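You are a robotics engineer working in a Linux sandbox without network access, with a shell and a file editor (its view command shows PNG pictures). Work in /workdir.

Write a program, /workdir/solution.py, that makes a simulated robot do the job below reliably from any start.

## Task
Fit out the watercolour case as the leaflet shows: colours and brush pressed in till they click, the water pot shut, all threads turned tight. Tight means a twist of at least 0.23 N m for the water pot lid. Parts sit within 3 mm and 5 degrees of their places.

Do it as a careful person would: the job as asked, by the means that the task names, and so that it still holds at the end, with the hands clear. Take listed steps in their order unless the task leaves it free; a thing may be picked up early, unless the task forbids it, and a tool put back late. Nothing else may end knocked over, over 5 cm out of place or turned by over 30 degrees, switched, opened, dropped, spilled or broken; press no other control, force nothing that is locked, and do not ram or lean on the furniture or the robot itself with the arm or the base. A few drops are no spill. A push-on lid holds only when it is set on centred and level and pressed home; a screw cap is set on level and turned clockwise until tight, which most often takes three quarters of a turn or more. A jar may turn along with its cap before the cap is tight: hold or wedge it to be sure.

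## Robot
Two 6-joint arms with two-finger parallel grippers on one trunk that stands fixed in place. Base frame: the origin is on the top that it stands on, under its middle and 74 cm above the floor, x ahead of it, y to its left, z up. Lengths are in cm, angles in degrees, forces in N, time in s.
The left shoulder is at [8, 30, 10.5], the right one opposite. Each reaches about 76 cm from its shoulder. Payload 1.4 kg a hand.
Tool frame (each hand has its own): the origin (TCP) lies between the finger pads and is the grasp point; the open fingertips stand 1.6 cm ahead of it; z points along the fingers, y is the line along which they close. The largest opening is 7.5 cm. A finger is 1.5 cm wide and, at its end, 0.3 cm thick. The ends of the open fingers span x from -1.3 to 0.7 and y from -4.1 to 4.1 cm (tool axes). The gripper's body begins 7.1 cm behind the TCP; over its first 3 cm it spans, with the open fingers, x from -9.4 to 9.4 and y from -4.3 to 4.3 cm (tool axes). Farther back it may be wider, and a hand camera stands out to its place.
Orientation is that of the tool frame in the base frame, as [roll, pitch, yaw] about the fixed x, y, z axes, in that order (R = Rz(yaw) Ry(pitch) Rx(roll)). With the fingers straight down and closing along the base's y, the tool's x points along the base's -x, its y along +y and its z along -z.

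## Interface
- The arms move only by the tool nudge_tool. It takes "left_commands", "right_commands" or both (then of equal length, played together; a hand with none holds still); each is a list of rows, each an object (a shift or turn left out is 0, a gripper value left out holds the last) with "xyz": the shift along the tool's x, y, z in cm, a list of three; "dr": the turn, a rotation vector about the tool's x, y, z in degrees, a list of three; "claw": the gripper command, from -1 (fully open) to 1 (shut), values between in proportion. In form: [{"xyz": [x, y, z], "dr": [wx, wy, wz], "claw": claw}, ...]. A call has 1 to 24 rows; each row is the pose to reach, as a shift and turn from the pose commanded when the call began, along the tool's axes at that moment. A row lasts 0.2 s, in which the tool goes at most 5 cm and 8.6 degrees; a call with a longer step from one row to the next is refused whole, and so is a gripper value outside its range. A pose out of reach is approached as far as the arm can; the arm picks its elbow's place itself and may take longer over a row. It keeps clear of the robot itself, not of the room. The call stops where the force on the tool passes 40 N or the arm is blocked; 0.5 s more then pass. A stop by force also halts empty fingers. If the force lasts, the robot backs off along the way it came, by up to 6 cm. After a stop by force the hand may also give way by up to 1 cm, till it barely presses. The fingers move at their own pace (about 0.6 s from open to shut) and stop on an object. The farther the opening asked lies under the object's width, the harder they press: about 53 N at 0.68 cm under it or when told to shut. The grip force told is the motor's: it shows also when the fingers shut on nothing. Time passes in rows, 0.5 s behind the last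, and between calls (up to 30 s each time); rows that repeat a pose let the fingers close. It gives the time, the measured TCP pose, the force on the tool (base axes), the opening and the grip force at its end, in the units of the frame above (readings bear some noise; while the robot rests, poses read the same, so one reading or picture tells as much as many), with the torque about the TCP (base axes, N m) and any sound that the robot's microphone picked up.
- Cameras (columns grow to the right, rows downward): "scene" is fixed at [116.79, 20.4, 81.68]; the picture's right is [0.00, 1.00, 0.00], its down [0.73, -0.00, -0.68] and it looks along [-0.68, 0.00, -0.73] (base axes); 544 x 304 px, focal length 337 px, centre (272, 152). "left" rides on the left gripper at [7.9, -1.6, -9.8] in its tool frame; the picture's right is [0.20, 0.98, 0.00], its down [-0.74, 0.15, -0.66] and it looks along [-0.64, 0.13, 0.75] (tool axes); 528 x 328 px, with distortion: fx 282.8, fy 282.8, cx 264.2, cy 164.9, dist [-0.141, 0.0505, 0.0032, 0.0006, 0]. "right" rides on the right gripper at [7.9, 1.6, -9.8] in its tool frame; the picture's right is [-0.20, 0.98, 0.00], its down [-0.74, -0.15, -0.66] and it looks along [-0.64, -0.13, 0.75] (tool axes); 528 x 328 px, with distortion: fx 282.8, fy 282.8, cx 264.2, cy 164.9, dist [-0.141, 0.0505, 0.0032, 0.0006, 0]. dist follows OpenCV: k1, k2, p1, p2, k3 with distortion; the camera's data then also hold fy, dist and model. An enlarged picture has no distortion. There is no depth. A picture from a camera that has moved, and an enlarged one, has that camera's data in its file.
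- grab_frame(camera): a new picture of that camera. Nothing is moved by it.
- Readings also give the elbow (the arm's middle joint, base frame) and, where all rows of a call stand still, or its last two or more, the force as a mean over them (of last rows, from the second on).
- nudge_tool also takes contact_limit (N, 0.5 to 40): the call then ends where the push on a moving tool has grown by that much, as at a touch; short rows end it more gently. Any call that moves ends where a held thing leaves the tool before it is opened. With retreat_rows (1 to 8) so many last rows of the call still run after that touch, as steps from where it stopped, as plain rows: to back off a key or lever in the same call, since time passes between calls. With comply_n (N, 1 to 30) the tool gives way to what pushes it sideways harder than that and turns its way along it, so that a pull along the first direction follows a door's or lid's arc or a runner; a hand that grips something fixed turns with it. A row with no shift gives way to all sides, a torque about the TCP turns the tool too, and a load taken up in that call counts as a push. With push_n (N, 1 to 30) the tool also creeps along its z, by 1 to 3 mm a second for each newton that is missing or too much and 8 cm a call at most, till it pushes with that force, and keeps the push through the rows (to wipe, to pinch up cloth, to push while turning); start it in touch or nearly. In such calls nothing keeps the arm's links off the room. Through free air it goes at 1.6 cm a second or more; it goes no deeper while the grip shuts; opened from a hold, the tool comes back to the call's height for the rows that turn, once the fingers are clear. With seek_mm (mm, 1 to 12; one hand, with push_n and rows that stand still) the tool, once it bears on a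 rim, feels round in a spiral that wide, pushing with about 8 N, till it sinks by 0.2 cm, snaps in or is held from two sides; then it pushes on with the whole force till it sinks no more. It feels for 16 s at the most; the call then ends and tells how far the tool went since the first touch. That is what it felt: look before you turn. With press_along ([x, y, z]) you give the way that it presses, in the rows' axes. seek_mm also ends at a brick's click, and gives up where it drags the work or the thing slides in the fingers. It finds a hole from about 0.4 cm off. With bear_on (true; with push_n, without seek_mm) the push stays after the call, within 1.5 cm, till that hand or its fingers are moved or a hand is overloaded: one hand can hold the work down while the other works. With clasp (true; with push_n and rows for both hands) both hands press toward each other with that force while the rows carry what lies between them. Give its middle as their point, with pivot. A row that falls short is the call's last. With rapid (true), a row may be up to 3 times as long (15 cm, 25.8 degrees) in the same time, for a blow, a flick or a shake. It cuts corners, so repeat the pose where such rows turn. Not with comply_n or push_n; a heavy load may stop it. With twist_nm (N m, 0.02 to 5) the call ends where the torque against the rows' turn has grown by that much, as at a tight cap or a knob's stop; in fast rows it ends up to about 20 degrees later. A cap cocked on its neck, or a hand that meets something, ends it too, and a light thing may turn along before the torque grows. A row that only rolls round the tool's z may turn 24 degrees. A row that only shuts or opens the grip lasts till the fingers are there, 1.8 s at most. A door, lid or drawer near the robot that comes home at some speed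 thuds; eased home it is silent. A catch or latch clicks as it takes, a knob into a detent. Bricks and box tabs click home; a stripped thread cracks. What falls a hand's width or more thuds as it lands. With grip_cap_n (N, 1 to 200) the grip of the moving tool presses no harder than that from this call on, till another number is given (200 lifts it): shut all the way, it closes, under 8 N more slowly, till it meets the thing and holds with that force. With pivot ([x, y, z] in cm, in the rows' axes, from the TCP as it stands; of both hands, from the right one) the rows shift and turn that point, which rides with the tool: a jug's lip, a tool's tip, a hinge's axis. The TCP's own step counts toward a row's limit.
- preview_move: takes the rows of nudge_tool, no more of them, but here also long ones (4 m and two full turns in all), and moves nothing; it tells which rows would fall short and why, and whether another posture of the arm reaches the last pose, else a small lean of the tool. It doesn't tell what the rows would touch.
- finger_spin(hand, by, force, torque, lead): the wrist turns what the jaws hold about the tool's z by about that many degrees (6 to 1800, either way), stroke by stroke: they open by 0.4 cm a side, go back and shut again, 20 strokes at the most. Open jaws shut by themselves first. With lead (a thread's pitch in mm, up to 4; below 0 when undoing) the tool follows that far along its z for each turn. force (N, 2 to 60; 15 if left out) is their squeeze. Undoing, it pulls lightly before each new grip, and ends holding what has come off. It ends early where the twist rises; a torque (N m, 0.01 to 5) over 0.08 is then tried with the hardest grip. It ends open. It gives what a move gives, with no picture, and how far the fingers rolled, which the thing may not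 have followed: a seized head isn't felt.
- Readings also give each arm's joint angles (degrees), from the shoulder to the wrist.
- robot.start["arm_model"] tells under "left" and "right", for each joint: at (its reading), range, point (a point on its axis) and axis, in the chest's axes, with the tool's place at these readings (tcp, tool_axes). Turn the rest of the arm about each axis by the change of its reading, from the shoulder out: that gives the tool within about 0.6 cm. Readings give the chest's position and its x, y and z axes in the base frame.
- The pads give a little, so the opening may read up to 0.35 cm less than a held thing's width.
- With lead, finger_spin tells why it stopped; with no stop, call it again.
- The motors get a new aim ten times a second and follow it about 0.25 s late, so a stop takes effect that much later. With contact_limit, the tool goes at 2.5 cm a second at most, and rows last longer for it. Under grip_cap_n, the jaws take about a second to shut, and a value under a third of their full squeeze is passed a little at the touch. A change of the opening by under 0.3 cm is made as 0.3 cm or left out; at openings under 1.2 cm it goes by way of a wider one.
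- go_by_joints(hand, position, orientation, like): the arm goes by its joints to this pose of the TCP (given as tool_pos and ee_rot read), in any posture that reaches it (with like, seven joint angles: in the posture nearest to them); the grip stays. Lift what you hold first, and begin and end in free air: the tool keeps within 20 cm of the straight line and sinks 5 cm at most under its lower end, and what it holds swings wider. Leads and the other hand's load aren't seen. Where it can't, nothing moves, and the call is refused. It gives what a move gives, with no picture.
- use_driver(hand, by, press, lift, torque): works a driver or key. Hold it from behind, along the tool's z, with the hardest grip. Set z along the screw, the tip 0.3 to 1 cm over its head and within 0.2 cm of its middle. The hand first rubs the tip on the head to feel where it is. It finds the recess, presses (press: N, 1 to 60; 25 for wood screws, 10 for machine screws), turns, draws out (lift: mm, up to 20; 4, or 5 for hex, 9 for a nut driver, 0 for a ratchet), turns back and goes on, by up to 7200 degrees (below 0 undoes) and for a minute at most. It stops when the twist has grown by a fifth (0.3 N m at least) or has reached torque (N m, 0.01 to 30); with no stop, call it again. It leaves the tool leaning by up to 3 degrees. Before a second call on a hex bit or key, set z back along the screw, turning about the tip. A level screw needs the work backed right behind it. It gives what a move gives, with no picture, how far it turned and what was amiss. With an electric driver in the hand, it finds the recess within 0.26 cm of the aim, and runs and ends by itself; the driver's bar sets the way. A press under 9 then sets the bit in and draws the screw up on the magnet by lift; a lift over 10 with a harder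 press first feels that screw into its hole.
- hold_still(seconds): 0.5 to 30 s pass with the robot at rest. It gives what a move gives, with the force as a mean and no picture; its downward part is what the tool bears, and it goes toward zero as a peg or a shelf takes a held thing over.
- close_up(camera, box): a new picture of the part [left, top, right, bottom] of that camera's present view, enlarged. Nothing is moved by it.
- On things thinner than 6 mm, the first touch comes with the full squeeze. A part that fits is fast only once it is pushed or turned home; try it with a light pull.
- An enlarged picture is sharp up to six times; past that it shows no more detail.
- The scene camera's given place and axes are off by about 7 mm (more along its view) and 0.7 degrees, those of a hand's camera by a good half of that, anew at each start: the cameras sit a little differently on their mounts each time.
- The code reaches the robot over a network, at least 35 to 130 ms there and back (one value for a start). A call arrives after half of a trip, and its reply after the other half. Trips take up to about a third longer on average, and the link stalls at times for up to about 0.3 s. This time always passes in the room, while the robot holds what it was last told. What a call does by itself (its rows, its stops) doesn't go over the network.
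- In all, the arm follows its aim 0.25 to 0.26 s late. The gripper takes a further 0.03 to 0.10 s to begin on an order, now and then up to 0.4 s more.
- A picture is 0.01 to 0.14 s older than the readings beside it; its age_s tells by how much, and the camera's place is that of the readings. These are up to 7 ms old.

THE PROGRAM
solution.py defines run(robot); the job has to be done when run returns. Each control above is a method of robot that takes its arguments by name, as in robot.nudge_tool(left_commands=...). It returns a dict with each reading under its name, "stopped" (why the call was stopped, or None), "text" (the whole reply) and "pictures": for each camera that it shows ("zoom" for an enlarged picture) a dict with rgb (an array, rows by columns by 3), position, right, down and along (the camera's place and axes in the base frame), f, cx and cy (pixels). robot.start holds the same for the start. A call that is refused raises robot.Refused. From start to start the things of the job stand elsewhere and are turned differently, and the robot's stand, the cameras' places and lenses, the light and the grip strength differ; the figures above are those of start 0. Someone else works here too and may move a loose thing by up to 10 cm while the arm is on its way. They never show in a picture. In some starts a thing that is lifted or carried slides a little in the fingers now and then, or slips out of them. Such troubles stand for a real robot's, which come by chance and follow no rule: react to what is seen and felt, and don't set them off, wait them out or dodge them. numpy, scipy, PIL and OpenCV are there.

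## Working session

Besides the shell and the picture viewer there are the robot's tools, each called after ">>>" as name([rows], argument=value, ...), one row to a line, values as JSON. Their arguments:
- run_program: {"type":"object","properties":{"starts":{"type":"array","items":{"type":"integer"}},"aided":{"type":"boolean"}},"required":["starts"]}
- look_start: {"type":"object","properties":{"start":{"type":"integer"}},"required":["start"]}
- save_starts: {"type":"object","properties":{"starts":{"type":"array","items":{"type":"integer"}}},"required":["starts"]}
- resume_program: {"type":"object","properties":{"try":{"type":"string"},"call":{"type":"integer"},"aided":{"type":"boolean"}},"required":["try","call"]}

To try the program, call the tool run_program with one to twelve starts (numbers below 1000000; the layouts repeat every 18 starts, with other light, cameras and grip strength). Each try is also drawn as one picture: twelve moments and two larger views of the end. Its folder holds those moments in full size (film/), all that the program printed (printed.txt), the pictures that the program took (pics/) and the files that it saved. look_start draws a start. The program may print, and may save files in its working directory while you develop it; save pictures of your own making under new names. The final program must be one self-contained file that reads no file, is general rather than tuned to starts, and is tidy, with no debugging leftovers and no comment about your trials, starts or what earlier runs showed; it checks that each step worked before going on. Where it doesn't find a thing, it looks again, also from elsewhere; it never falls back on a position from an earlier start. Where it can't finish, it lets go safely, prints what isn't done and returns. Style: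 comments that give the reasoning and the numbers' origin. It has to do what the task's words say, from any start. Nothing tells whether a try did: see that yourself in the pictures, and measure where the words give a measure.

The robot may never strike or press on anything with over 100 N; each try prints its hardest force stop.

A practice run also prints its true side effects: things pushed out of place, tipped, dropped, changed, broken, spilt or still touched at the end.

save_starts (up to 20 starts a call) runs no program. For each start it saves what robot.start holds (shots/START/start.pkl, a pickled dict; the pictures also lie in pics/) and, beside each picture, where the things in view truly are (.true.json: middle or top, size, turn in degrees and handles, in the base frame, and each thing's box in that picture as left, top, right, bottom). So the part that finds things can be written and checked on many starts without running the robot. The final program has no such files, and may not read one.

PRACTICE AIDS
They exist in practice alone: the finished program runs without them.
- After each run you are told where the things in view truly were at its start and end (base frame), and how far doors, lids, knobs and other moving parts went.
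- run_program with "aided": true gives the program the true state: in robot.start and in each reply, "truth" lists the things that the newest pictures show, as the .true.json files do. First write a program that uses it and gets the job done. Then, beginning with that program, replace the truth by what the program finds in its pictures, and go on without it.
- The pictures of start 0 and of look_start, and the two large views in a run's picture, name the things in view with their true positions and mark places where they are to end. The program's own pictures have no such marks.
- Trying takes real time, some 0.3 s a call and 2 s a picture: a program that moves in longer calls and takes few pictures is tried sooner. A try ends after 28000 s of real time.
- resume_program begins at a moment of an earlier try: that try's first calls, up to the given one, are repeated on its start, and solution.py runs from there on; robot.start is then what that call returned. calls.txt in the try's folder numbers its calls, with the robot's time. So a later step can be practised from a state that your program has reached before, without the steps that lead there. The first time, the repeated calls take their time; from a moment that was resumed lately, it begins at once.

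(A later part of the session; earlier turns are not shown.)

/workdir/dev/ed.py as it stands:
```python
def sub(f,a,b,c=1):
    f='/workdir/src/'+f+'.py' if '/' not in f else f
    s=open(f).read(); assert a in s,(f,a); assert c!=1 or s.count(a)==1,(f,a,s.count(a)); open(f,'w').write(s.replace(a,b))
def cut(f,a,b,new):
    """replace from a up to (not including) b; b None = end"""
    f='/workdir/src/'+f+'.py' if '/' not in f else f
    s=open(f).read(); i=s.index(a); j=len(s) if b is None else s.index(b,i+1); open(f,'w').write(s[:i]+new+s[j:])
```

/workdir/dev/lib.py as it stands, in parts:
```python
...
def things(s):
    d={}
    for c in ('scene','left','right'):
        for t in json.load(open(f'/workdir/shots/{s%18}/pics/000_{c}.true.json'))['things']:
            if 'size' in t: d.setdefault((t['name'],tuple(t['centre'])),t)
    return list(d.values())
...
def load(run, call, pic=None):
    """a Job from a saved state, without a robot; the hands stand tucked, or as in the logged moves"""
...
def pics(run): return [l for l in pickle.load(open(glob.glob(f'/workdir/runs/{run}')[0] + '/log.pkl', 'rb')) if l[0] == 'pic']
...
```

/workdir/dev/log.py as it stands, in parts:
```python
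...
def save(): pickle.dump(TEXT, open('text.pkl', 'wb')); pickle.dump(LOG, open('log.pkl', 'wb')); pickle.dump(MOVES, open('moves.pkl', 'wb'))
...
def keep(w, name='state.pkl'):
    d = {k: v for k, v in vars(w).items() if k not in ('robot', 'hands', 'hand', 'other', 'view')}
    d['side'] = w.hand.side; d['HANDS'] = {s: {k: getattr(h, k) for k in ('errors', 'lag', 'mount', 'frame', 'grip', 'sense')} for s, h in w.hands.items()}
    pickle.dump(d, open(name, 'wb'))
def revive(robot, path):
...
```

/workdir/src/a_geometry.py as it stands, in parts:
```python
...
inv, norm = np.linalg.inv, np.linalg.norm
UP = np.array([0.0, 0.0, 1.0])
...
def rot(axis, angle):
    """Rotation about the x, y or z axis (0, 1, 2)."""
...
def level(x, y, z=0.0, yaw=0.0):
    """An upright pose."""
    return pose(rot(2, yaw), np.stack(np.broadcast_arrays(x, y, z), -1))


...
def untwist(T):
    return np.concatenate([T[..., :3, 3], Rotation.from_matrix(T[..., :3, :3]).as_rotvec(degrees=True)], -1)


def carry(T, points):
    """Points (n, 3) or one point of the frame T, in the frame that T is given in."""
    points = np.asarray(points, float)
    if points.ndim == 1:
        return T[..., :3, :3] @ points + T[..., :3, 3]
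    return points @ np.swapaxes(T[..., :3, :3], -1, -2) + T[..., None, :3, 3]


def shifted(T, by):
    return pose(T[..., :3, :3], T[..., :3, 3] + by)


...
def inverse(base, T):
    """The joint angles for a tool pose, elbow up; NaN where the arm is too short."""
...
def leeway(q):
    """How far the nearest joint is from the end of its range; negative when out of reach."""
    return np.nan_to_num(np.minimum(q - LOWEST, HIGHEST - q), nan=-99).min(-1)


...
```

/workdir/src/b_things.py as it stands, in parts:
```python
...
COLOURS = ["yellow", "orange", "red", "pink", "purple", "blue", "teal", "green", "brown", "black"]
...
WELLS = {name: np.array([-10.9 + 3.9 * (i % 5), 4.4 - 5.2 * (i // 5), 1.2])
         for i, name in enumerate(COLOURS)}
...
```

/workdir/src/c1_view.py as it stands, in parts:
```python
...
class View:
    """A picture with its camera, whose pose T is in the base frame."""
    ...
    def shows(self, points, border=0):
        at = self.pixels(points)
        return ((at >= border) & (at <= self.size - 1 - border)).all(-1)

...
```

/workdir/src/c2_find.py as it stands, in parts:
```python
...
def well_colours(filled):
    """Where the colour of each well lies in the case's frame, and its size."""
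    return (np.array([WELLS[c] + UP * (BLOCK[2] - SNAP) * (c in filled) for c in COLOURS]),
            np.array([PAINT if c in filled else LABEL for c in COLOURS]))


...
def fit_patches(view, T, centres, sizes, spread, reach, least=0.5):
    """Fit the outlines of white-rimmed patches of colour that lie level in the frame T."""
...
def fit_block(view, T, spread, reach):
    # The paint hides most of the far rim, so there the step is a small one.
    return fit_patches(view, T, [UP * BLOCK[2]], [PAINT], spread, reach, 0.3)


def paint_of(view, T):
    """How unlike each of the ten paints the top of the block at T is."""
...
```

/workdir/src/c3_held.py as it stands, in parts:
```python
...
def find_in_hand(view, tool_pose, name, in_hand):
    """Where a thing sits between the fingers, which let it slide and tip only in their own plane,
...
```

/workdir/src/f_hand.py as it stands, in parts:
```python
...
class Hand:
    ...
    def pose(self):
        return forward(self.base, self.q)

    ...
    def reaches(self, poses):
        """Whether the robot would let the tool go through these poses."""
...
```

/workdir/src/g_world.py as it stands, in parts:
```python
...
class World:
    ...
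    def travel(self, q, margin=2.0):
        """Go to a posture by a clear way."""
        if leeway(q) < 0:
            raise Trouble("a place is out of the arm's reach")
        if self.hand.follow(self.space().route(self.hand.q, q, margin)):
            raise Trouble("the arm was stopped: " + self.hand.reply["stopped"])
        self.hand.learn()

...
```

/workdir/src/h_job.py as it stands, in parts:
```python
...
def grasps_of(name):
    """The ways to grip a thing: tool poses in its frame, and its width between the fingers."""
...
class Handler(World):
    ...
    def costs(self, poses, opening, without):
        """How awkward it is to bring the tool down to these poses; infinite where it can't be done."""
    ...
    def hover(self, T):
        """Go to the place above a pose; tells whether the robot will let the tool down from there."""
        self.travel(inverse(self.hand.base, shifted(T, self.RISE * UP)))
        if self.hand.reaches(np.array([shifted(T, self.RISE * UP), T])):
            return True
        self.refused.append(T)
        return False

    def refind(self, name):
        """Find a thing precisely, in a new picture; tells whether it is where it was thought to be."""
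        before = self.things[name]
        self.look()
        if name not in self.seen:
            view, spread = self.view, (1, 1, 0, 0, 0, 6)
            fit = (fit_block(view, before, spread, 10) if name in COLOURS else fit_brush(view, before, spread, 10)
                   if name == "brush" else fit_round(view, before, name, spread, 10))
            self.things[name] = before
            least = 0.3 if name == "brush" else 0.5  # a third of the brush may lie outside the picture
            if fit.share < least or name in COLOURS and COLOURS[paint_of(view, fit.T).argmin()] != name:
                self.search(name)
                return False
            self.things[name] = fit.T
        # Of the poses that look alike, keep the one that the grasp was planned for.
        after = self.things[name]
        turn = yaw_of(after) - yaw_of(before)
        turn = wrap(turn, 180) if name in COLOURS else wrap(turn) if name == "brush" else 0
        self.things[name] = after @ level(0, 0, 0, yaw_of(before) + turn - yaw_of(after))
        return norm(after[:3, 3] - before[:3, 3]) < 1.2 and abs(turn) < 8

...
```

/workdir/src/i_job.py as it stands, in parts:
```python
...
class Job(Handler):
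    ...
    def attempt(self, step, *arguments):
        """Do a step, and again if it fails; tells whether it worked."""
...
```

View /workdir/tmp/a.png

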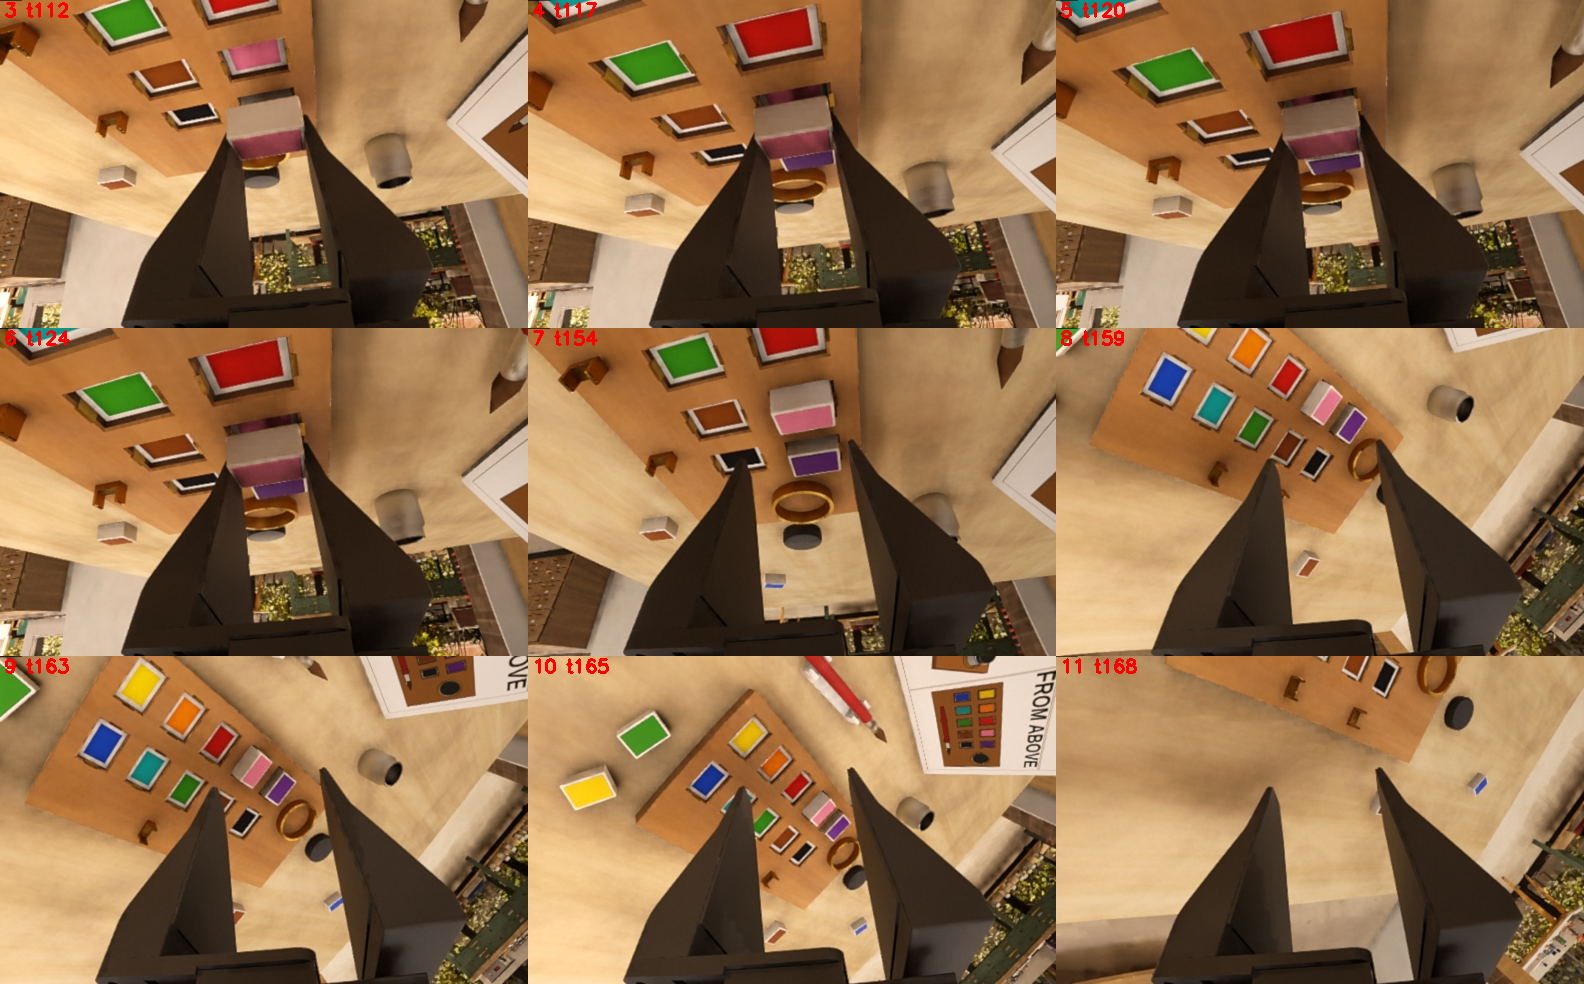

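```bash
cd /workdir && sed -n 175,333p src/c2_find.py | grep -n "def " ; sed -n '/^def find_blocks/,/^def [a-z_]*(/p' src/c2_find.py; cat dev/lib.py; cat > tmp/q40.py <<'E'
from dev.lib import *
P=[p for p in pics('061_start212') if p[4]=='pink']
for p in P[3:7]:
    v=View(p[1]); case=p[5]['case']; seated=p[7]
    wells,sizes=well_colours(seated); shown=v.shows(carry(case,wells),8)
    ih,s=find_in_hand(v,p[2],'pink',p[6])
    out=[]
    for sp in ((0.5,0.5,0.12,0.3,0.3,2),(0.5,0.5,0.5,0.3,0.3,2),(0.5,0.5,0.5,2,2,2)):
        f=fit_patches(v,case,wells[shown],sizes[shown],sp,7)
        out+=[carry(inv(f.T),carry(p[2]@ih,.8*UP))-WELLS['pink'],f.agree.sum(),'%.2f'%f.T[2,3]]
    print('%.0f'%p[9],shown.sum(),*out,ih[:3,3],'%.2f'%s)
p=P[7]; v=View(p[1]); T=p[5]['pink']
for sp in ((1,1,0,0,0,6),(1,1,.3,10,10,6),(.5,.5,.3,10,10,6)):
  for reach in (10,16):
    f=fit_block(v,T,sp,reach); print(sp,reach,f.share,untwist(inv(T)@f.T),COLOURS[paint_of(v,f.T).argmin()])
E
./py tmp/q40.py
```

```text
4:def silhouette(view, T, name):
13:def fit_round(view, T, name, spread, reach):
18:    def edges(T, window):
28:def redness(view):
33:def fit_brush(view, T, spread, reach):
38:    def edges(T, window):
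58:def spots(view, image, thresholds, height, areas):
74:def grounded(view, T, height, ground=0.0):
80:def find_blocks(view, hidden, fallen=False):
104:def find_round(view, hidden, names, known):
107:    def rank(fit):
128:def shows_hair(view, T):
135:def find_brush(view, hidden, height):
150:def find_foot_plates(view):
def find_blocks(view, hidden, fallen=False):
    """The blocks that stand upright on the table, or those that have fallen onto the case and lie
    higher and perhaps aslant, as (name, pose, misfit). hidden tells for a point whether something
    else is seen there."""
    found, tried = [], []
    ground, spread = (2.0, (1, 1, 1, 15, 15, 15)) if fallen else (0.0, (1, 1, 0.02 * view.eye[2], 1, 1, 15))
    for channel in (2, 1, 0):
        for _, flat in spots(view, view.rgb[..., channel], (50, 75, 100, 130, 165, 185, 205, 228), ground + BLOCK[2], (3, 8)):
            centre, sides, angle = cv2.minAreaRect(flat)
            T = level(*centre, ground, angle + 90 * (sides[0] > sides[1]))
            if (np.abs(np.sort(sides) / PAINT - 1).max() > 0.3 or cv2.contourArea(flat) < 0.74 * np.prod(sides)
                    or any(norm(T[:3, 3] - B[:3, 3]) < 1.5 for _, B, _ in found)
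                    or sum(norm(T[:3, 3] - p) < 1 for p in tried) > 2 or hidden(carry(T, UP * BLOCK[2]))):
                continue
            tried.append(T[:3, 3])
            fit = fit_block(view, T, spread, 3 + 2 * fallen)
            paint = paint_of(view, fit.T)
            best, second = np.sort(paint)[:2]
            if fit.share >= (0.85 if fallen else 0.7) and best < 5.5:  # three sides make 0.8
                T = fit.T if fallen else grounded(view, fit.T, BLOCK[2])
                found.append((COLOURS[paint.argmin()], T, 0.3 * best + max(2.5 + best - second, 0)))
    return found


def find_round(view, hidden, names, known):
import glob,pickle,json,time,sys
exec(''.join(open(f).read() for f in sorted(glob.glob('/workdir/src/*.py'))))
np.set_printoptions(precision=2,suppress=True,linewidth=170)
def wr(im,f='tmp/a.png'): cv2.imwrite(f,np.ascontiguousarray(np.clip(im,0,255).astype(np.uint8)[...,::-1]))
def tile(ims,c):
    H=max(i.shape[0] for i in ims);W=max(i.shape[1] for i in ims)
    ims=[np.pad(i,((0,H-i.shape[0]),(0,W-i.shape[1]),(0,0))) for i in ims]
    ims+=[ims[0]*0]*(-len(ims)%c)
    return np.vstack([np.hstack(ims[i:i+c]) for i in range(0,len(ims),c)])
def things(s):
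    d={}
    for c in ('scene','left','right'):
        for t in json.load(open(f'/workdir/shots/{s%18}/pics/000_{c}.true.json'))['things']:
            if 'size' in t: d.setdefault((t['name'],tuple(t['centre'])),t)
    return list(d.values())
def draw(im,v,P,col=(255,0,255),closed=True,k=1):
    cv2.polylines(im,[np.round(np.clip((v.pixels(P)+.5)*k-.5,-3000,3000)*8).astype(np.int32)],closed,col,1,cv2.LINE_AA,3)
exec(open('/workdir/dev/layouts.py').read())
def vload(f):
    d=json.load(open(f[:-4]+'.json'));d['rgb']=cv2.imread(f)[...,::-1];return View(d)

class Fake:
    class Refused(Exception): pass
    def __init__(self, s): self.start = pickle.load(open(f'/workdir/shots/{s}/start.pkl', 'rb'))
def load(run, call, pic=None):
    """a Job from a saved state, without a robot; the hands stand tucked, or as in the logged moves"""
    d0 = glob.glob(f'/workdir/runs/{run}')[0]
    d = pickle.load(open(f'{d0}/state_{call:04d}.pkl' if call is not None else f'{d0}/state.pkl', 'rb'))
    w = Job(Fake(0)); side = d.pop('side')
    w.hand, w.other = sorted(w.hands.values(), key=lambda h: h.side != side)
    for s, v in d.pop('HANDS').items(): vars(w.hands[s]).update(v)
    vars(w).update(d)
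    t = 1e9 if call is None else float(open(f'{d0}/calls.txt').read().splitlines()[max(call - 1, 0)].split()[1]) + .2
    for m in pickle.load(open(f'{d0}/moves.pkl', 'rb')):
        if m['t'] <= t: w.hands[m['side']].read = m['read']
    return w
def pics(run): return [l for l in pickle.load(open(glob.glob(f'/workdir/runs/{run}')[0] + '/log.pkl', 'rb')) if l[0] == 'pic']
def why(w, poses, opening, without):
    """which obstacle limits each pose"""
    for T in poses:
        for up in (0, w.RISE):
            q = inverse(w.hand.base, shifted(T, up * UP))
            if not w.hand.room(q) > 0: print('  tilt %.0f up %d reach' % (tilt_of(T), up), q); continue
            pts, rad = arm_balls(w.hand.base, q, hand_balls(w.hand.side, opening))
            g = {n: min((distance(pts, o) - rad).min() for o in solids_of(n, P)) for n, P in w.things.items() if n not in without}
            n = min(g, key=g.get); k = min(((distance(pts, o) - rad).min(), (distance(pts, o) - rad).argmin()) for o in solids_of(n, w.things[n]))[1]
            print('  tilt %.0f up %d' % (tilt_of(T), up), q, n, '%.1f' % g[n], 'ball', k, len(rad), w.space(opening, without, False).gaps(q).T)
112 5 [0.04 0.33 4.74] 55 0.03 [0.04 0.33 4.73] 55 0.04 [0.05 0.33 4.72] 55 0.04 [0.56 0.   2.23] 0.40
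117 6 [ 0.09 -0.06  1.7 ] 82 -0.01 [ 0.09 -0.06  1.7 ] 82 -0.01 [ 0.09 -0.06  1.71] 82 -0.02 [0.56 0.   2.23] 0.41
120 6 [0.12 0.12 1.45] 76 0.09 [0.12 0.12 1.45] 76 0.09 [0.11 0.12 1.46] 76 0.09 [0.54 0.08 2.23] 0.42
124 6 [-0.03  0.07  1.73] 80 -0.01 [-0.03  0.08  1.73] 80 -0.01 [-0.04  0.07  1.74] 80 -0.01 [0.54 0.08 2.23] 0.39
(1, 1, 0, 0, 0, 6) 10 0.25 [ 0.   -0.16  0.    0.    0.    0.14] pink
(1, 1, 0, 0, 0, 6) 16 0.5833333333333334 [-0.46 -0.16  0.    0.   -0.    0.33] pink
(1, 1, 0.3, 10, 10, 6) 10 0.625 [-0.18 -0.16  0.13 -0.22 -4.27  0.58] pink
(1, 1, 0.3, 10, 10, 6) 16 0.625 [-0.18 -0.16  0.13 -0.22 -4.26  0.58] pink
(0.5, 0.5, 0.3, 10, 10, 6) 10 0.625 [-0.12 -0.16  0.15 -0.23 -5.56  0.61] pink
(0.5, 0.5, 0.3, 10, 10, 6) 16 0.625 [-0.12 -0.16  0.15 -0.23 -5.56  0.61] pink
```

```bash
cd /workdir && cat dev/e21.py; cat > tmp/ed1.py <<'E'
import sys; sys.path.insert(0,'dev')
from ed import *
cut('h_job','        self.travel(inverse(self.hand.base, shifted(T, self.RISE * UP)))\n        if self.hand.reaches','        self.refused.append(T)\n        return False','''        over = shifted(T, self.RISE * UP)
        if leeway(inverse(self.hand.base, over)) >= 0:
            self.travel(inverse(self.hand.base, over))
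            if self.hand.reaches(np.array([over, T])):
                return True
''')
E
python3 tmp/ed1.py; sed -n '/^def leeway/,/^def /p' src/*.py; sed -n '/^def upright/,/^def /p' src/*.py
cat > tmp/q41.py <<'E'
from dev.lib import *
# pictures in which a block lies unclicked on the case and the hand is empty
for d in sorted(glob.glob('runs/0[3-6]*')):
    try: P=pics(d[5:])
    except Exception: continue
    for p in P:
        n=p[4]
        if n in COLOURS and not p[8] and p[5] and n in p[5] and p[5][n][2,3]>.5 and n not in p[7]:
            v=View(p[1]); T=p[5][n]
            out=[]
            for sp,r in (((1,1,0,0,0,6),10),((.5,.5,.3,12,12,6),12)):
                f=fit_block(v,T,sp,r); out+=['%.2f'%f.share,untwist(inv(T)@f.T)]
            B=[t for t in p[10] or [] if t['name']=='watercolour block']
            t=min(B,key=lambda t:norm(np.array(t['centre'])-T[:3,3])) if B else {}
            print(d[5:],n,'%.0f'%p[9],*out,t.get('tilt'),t.get('centre'))
E
./py tmp/q41.py | head -30
```

```text
def run(robot):
    w = revive(robot, '/workdir/runs/045_start84/state_0450.pkl')
    try:
        w.attempt(w.click_in, 'brush')
        w.attempt(w.clear_off)
    finally: keep(w); save()
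def leeway(q):
    """How far the nearest joint is from the end of its range; negative when out of reach."""
    return np.nan_to_num(np.minimum(q - LOWEST, HIGHEST - q), nan=-99).min(-1)


def jacobian(base, q):
def upright(T):
    """The pose on the table under T."""
    return level(*T[:2, 3], 0, yaw_of(T))


def lean_of(T):
043_start54 green 445 0.96 [ 0.01  0.16  0.   -0.   -0.    0.02] 1.00 [-0.01  0.24  0.16 -1.32  0.44 -0.01] 0 [42.1, 23.4, 2.4]
043_start54 green 462 1.00 [ 0.01  0.1   0.   -0.   -0.   -0.26] 1.00 [ 0.01  0.18  0.16 -0.36 -0.47 -0.26] 0 [42.1, 23.4, 2.4]
043_start54 brown 618 0.71 [-0.12 -0.16 -0.   -0.    0.    0.65] 0.71 [ 0.   -0.15 -0.13  0.49  0.79  0.61] 0 [45.0, 27.3, 1.9]
043_start54 brown 627 0.71 [-0.31 -0.09  0.    0.   -0.    0.75] 0.71 [-0.18 -0.05 -0.09  0.97 -0.86  1.35] 0 [45.0, 27.3, 1.9]
044_start66 green 458 0.71 [-0.07  0.18  0.    0.    0.    1.81] 1.00 [-0.09  0.7   0.04 11.13  0.23  2.15] 11 [48.1, 31.0, 2.2]
045_start59 yellow 289 0.92 [ 0.1   0.06 -0.    0.    0.   -1.55] 1.00 [ 0.07  0.27 -0.02  8.3   1.61  2.21] 10 [37.2, 26.2, 2.1]
045_start59 blue 640 0.96 [-0.02  0.13 -0.    0.    0.   -4.68] 1.00 [ 0.01  0.39 -0.06  9.6   0.89 -1.35] 10 [40.5, 22.4, 2.2]
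045_start59 blue 644 1.00 [-0.04 -0.2   0.    0.   -0.   -0.48] 1.00 [-0.04 -0.13  0.07  0.3  -0.74 -0.31] 10 [40.5, 22.4, 2.2]
047_start67 orange 196 0.58 [ 0.22 -0.02  0.    0.    0.    2.43] 1.00 [-0.51 -0.06  0.13 -1.01 17.71  1.55] 16 [39.4, -24.7, 2.2]
061_start212 pink 154 0.25 [ 0.   -0.16  0.    0.    0.    0.14] 0.62 [-0.06 -0.16  0.16 -0.21 -6.57  0.62] 15 [51.9, -37.1, 2.1]
061_start212 pink 892 0.88 [ 0.06 -0.14  0.    0.   -0.    0.61] 0.88 [ 0.13 -0.11  0.03  1.38 -0.83 -0.38] 15 [51.9, -37.1, 2.1]
```

```bash
cd /workdir && cat > tmp/q42.py <<'E'
from dev.lib import *
import os
for run,n,t0 in (('044_start66','green',458),('045_start59','yellow',289),('045_start59','blue',640),('047_start67','orange',196),('061_start212','pink',154)):
    p=[p for p in pics(run) if p[4]==n and abs(p[9]-t0)<.6][0]
    st=sorted(int(f[-8:-4]) for f in glob.glob(f'runs/{run}/state_*.pkl'))
    w=load(run,st[1]); w.things=dict(p[5]); w.seated=p[7]
    T=p[5][n]; f=fit_block(View(p[1]),T,(.5,.5,.3,12,12,6),12)
    for name,X in (('level',T),('tilted',f.T),('roll17',T@pose(rot(0,15),(0,0,.3))),('pitch17',T@pose(rot(1,17),(0,0,.25)))):
        w.things[n]=X
        G,W=grasps_of(n)
        c=np.concatenate([w.costs(X@G[W==k],k+w.OPEN,[n]) for k in (2.2,3.2)]).reshape(2,-1)
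        print(run,n,name,np.isfinite(c).sum(1),c.min(1),end=' | ')
    print()
E
./py tmp/q42.py | sed 's/0[0-9]*_start[0-9]* [a-z]* //2g'
```

```text
044_start66 green level [12 22] [0.82 1.02] | tilted [9 0] [0.52  inf] | roll17 [8 5] [0.56 5.56] | pitch17 [ 0 14] [ inf 0.35] | 
045_start59 yellow level [15 15] [0.74 0.59] | tilted [13  9] [1.05 1.89] | roll17 [12 13] [0.47 2.24] | pitch17 [ 0 11] [ inf 0.01] | 
045_start59 blue level [14 16] [0.74 0.72] | tilted [12  0] [0.94  inf] | roll17 [10 14] [0.48 2.5 ] | pitch17 [ 0 11] [ inf 0.09] | 
047_start67 orange level [14 14] [0.74 0.6 ] | tilted [ 0 11] [ inf 0.18] | roll17 [14 16] [0.49 1.91] | pitch17 [ 0 11] [ inf 0.01] | 
061_start212 pink level [10 10] [0.95 0.76] | tilted [7 9] [2.44 0.2 ] | roll17 [8 6] [0.68 2.46] | pitch17 [14  9] [1.95 0.35] | 
```

```bash
cd /workdir && cat > tmp/ed1.py <<'E'
import sys; sys.path.insert(0,'dev')
from ed import *
sub('h_job','''            view, spread = self.view, (1, 1, 0, 0, 0, 6)
''','''            view, spread = self.view, (1, 1, 0, 0, 0, 6)
            if name in COLOURS and before[2, 3] > 0.5:  # on the case it may lean on the edge of a well
                spread = (0.5, 0.5, 0.3, 12, 12, 6)
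''')
sub('h_job','''            least = 0.3 if name == "brush" else 0.5  # a third of the brush may lie outside the picture
''','''            least = 0.3 if name == "brush" else 0.5  # a third of the brush may lie outside the picture
''')
E
python3 tmp/ed1.py; cat > dev/e23.py <<'E'

def run(robot):
    w = revive(robot, '/workdir/runs/061_start212/state_0062.pkl')
    w.things['pink'] = w.things['case'] @ level(*WELLS['pink'])
    try:
        w.attempt(w.click_in, 'pink')
    finally: keep(w); save()
E
./mk dev/log.py dev/e23.py
```

```text
(no output)
```

>>> resume_program(try="061_start212", call=116, aided=true)

```text
start 212: the program ran to its end; ended at 188 s after 36 calls; force stops 0; side effects: none; picture: runs/062_start212/film.png
truly, at the start (base frame, cm): watercolour case middle [48.3, -39.6, 1.5], turned -48.0 degrees; water pot middle [69.9, -42.1, 2.2], turned -45.0 degrees; watercolour block middle [31.2, -30.9, 0.8], turned -80.0 degrees; watercolour block middle [30.2, -12.7, 0.8], turned -6.0 degrees; watercolour block middle [34.7, -20.0, 0.8], turned -26.0 degrees; watercolour block middle [51.4, -60.3, 0.8], turned -49.0 degrees; watercolour block middle [44.4, -18.4, 0.8], turned -45.0 degrees; watercolour block middle [66.0, -68.0, 0.8], turned -73.0 degrees; watercolour block middle [22.1, -29.2, 0.8], turned -45.0 degrees; watercolour block middle [35.9, -27.4, 0.8], turned -63.0 degrees; watercolour block middle [47.3, -58.2, 0.8], turned -48.0 degrees; watercolour block middle [18.8, -25.4, 0.8], turned -49.0 degrees; water pot lid middle [61.8, -53.0, 0.7], turned 128.0 degrees; travel brush middle [54.0, -25.1, 1.8], turned -38.0 degrees; etching press drive gear middle [51.1, 29.8, 7.0], turned to 0.0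 degrees (shut 0.0, open 360.0); etching press roller middle [66.2, 45.0, 16.3], turned to 0.0 degrees (shut 0.0, open 360.0)
truly, at the end (base frame, cm): watercolour case middle [48.3, -39.6, 1.5], turned -48.0 degrees; water pot middle [69.9, -42.1, 2.2], turned -45.0 degrees; watercolour block middle [31.2, -30.9, 0.8], turned -80.0 degrees; watercolour block middle [30.2, -12.7, 0.8], turned -6.0 degrees; watercolour block middle [34.7, -20.0, 0.8], turned -26.0 degrees; watercolour block middle [52.1, -37.3, 1.9], turned -48.0 degrees; watercolour block middle [54.7, -40.2, 1.9], turned -48.0 degrees; watercolour block middle [66.0, -68.0, 0.8], turned -73.0 degrees; watercolour block middle [22.1, -29.2, 0.8], turned -45.0 degrees; watercolour block middle [35.9, -27.4, 0.8], turned -63.0 degrees; watercolour block middle [47.3, -58.2, 0.8], turned -48.0 degrees; watercolour block middle [18.8, -25.4, 0.8], turned -49.0 degrees; water pot lid middle [61.8, -53.0, 0.7], turned 128.0 degrees; travel brush middle [54.0, -25.1, 1.8], turned -38.0 degrees; brush rest middle [53.5, -24.7, 0.9], turned -38.0 degrees; watercolour leaflet middle [67.0, -13.8, 13.3], turned -54.0 degrees
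truly, parts that move: etching press drive gear turns from 0 (shut) to 360 (open) degrees: 0 at the start, 0 to 0 on the way, 0 at the end; etching press roller turns from 0 (shut) to 360 (open) degrees: 0 at the start, 0 to 0 on the way, 0 at the end
 == 0 151 pink . 0 pick r47 t15  . slid 13 pink [ 0.45  0.   -0.12  0.   11.    0.  ]
```

```bash
cd /workdir && grep -l "slipped\|left the tool\|leaves\|thud" runs/*/printed.txt; grep -h -o ".\{60\}\(slipped\|thud\).\{60\}" runs/*/printed.txt | head; grep -h "STOP" runs/*/printed.txt | sed 's/.*STOP [0-9]* [0-9.]* //; s/row [0-9]*/row N/' | cut -c1-110 | sort | uniq -c; for d in runs/0[4-6]*; do n=$(wc -l < $d/calls.txt); [ $n -gt 400 ] && grep -q survey $d/printed.txt && echo $d $n slid $(grep -c slid $d/printed.txt); done | tr '\n' ';'
```

```text
runs/042_start56/printed.txt
runs/052_start68/printed.txt
      1 STOP stopped in row N (left hand): the force on the tool passed its limit at 40 N (the readings are from after
      7 stopped in row N (left hand): the arm was blocked (hand on something outside); the commanded pose is now the m
      5 stopped in row N (left hand): the arm was blocked; the commanded pose is now the measured one
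      1 stopped in row N (left hand): the held thing left the tool; the commanded pose is now the measured one
      2 stopped in row N (right hand): the arm was blocked (arm near the robot's body); the commanded pose is now the 
      2 stopped in row N (right hand): the arm was blocked (hand on something outside); the commanded pose is now the 
      1 stopped in row N (right hand): the force on the tool passed its limit at 40 N (the readings are from after the
runs/040_start9 616 slid 2;runs/041_start54 595 slid 0;runs/042_start56 922 slid 2;runs/042_start61 492 slid 4;runs/044_start58 552 slid 4;runs/044_start64 461 slid 1;runs/044_start66 559 slid 1;runs/044_start69 585 slid 0;runs/045_start59 736 slid 3;runs/045_start62 567 slid 0;runs/045_start65 622 slid 0;runs/045_start84 1209 slid 3;runs/047_start67 599 slid 1;runs/047_start68 762 slid 4;runs/047_start70 628 slid 1;runs/047_start71 612 slid 1;runs/060_start200 671 slid 0;runs/060_start201 520 slid 0;runs/060_start210 691 slid 1;runs/061_start204 461 slid 0;runs/061_start212 900 slid 2;runs/061_start216 600 slid 1;
```

```bash
cd /workdir && grep -B2 -A6 "left the tool" runs/042_start56/printed.txt | cut -c1-330; grep -h slid runs/04[2-7]*/printed.txt runs/06*/printed.txt | sed 's/.*slid//' | cut -c1-60 | tr '\n' ';'
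```

```text
 . 652 pick r31 t0 == 682 838 brush . 682 pick r35 t10
== 705 862 ready_other_hand . 729 look_at_case 
== 731 911 screw_lid . 731 pick r62 t45  STOP 741 928.0 stopped in row 5 (left hand): the held thing left the tool; the commanded pose is now the measured one
screw_lid: the hand met something: stopped in row 5 (left hand): the held thing left the tool; the commanded pose is now the measured one
 . 744 search pot . 746 pick r63 t45 . 757 set_down pot . 765 drag lid [69. 51.] t48 [-11.  -4.] . 773 pick r54 t25 . 776 search lid . 778 pick r61 t40 . 790 set_down lid . 797 pick r37 t0
== 841 1100 tighten 0.09 0.00 0.06 0.01 0.00 0.01 0.03 0.05 0.00 0.02 0.02 0.04 0.08 0.03 0.02 0.04 -0.03 0.07 0.04 0.13 0.19 0.25 0.33 0.40
== 885 1163 seat_pot . 885 set_down shut pot  . slid 888 shut pot [-0.46  0.    0.    0.    0.    0.  ]
 . 892 pick r25 t20 . 903 look_at_case 
== 921 1214 clear_offNot in place: pink
calls 922 cpu 103
 648 blue [ 0.26  0.   -0.16 -0.    9.   -0.  ]; 888 shut pot [-0.46  0.    0.    0.    0.    0.  ]; 248 black [ 0.1  -0.04 -0.02 -0.    6.    0.  ]; 416 lid [ 0.05 -0.04  0.    0.    5.    0.  ]; 449 shut pot [-0.36 -0.08  0.07  0.    0.    0.  ]; 482 shut pot [-0.14 -0.08  0.29 -0.   -0.    0.  ]; 182 black [ -0.47   0.    -0.25   0.   -18.     0.  ]; 188 black [ 0.54 -0.02  0.29  0.   20.   -0.  ]; 340 blue [ 0.47  0.1  -0.23 -0.   18.   -0.  ]; 358 blue [ 0.21  0.04  0.04 -0.    5.   -0.  ]; 191 black [0.08 0.   0.01 0.   4.   0.  ]; 399 green [ 0.53  0.   -0.1  -0.   13.   -0.  ]; 93 pink [-0.   -0.1  -0.28  0.    8.    0.  ]; 375 teal [ 0.3  0.   0.   0.  -0.   0. ]; 464 blue [ 0.38  0.04 -0.01  0.   -0.    0.  ]; 118 pink [-0.32 -0.02 -0.23  0.    0.    0.  ]; 1129 lid [ 0.05 -0.02 -0.01  0.    5.    0.  ]; 1165 shut pot [-0.34 -0.02  0.01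  0.    0.    0.  ]; 183 orange [ 0.68  0.04 -0.18  0.   21.    0.  ]; 419 pot [-0.02  0.   -0.42  0.    0.    0.  ]; 542 lid [ -0.08   0.     0.11   0.   -25.    -0.  ]; 719 lid [ -0.05   0.     0.13  -0.   -15.     0.  ]; 753 shut pot [ -1.62  -0.04  -0.42   0.   -25.     0.  ]; 251 brown [ 0.11  0.04 -0.02  0.    4.    0.  ]; 302 teal [ 0.1   0.02 -0.03 -0.    6.   -0.  ]; 528 pot [ 0.73 -0.12 -0.91 -0.   25.   -0.  ]; 412 brown [-0.17  0.   -0.36 -0.    1.   -0.  ]; 755 pot [-0.27  0.08 -0.35 -0.   -5.    0.  ]; 133 red [ 0.16  0.02  0.   -0.    5.   -0.  ]; 13 pink [ 0.45  0.   -0.12  0.   11.    0.  ];
```

```bash
cd /workdir && ./mk dev/log.py
```

```text
(no output)
```

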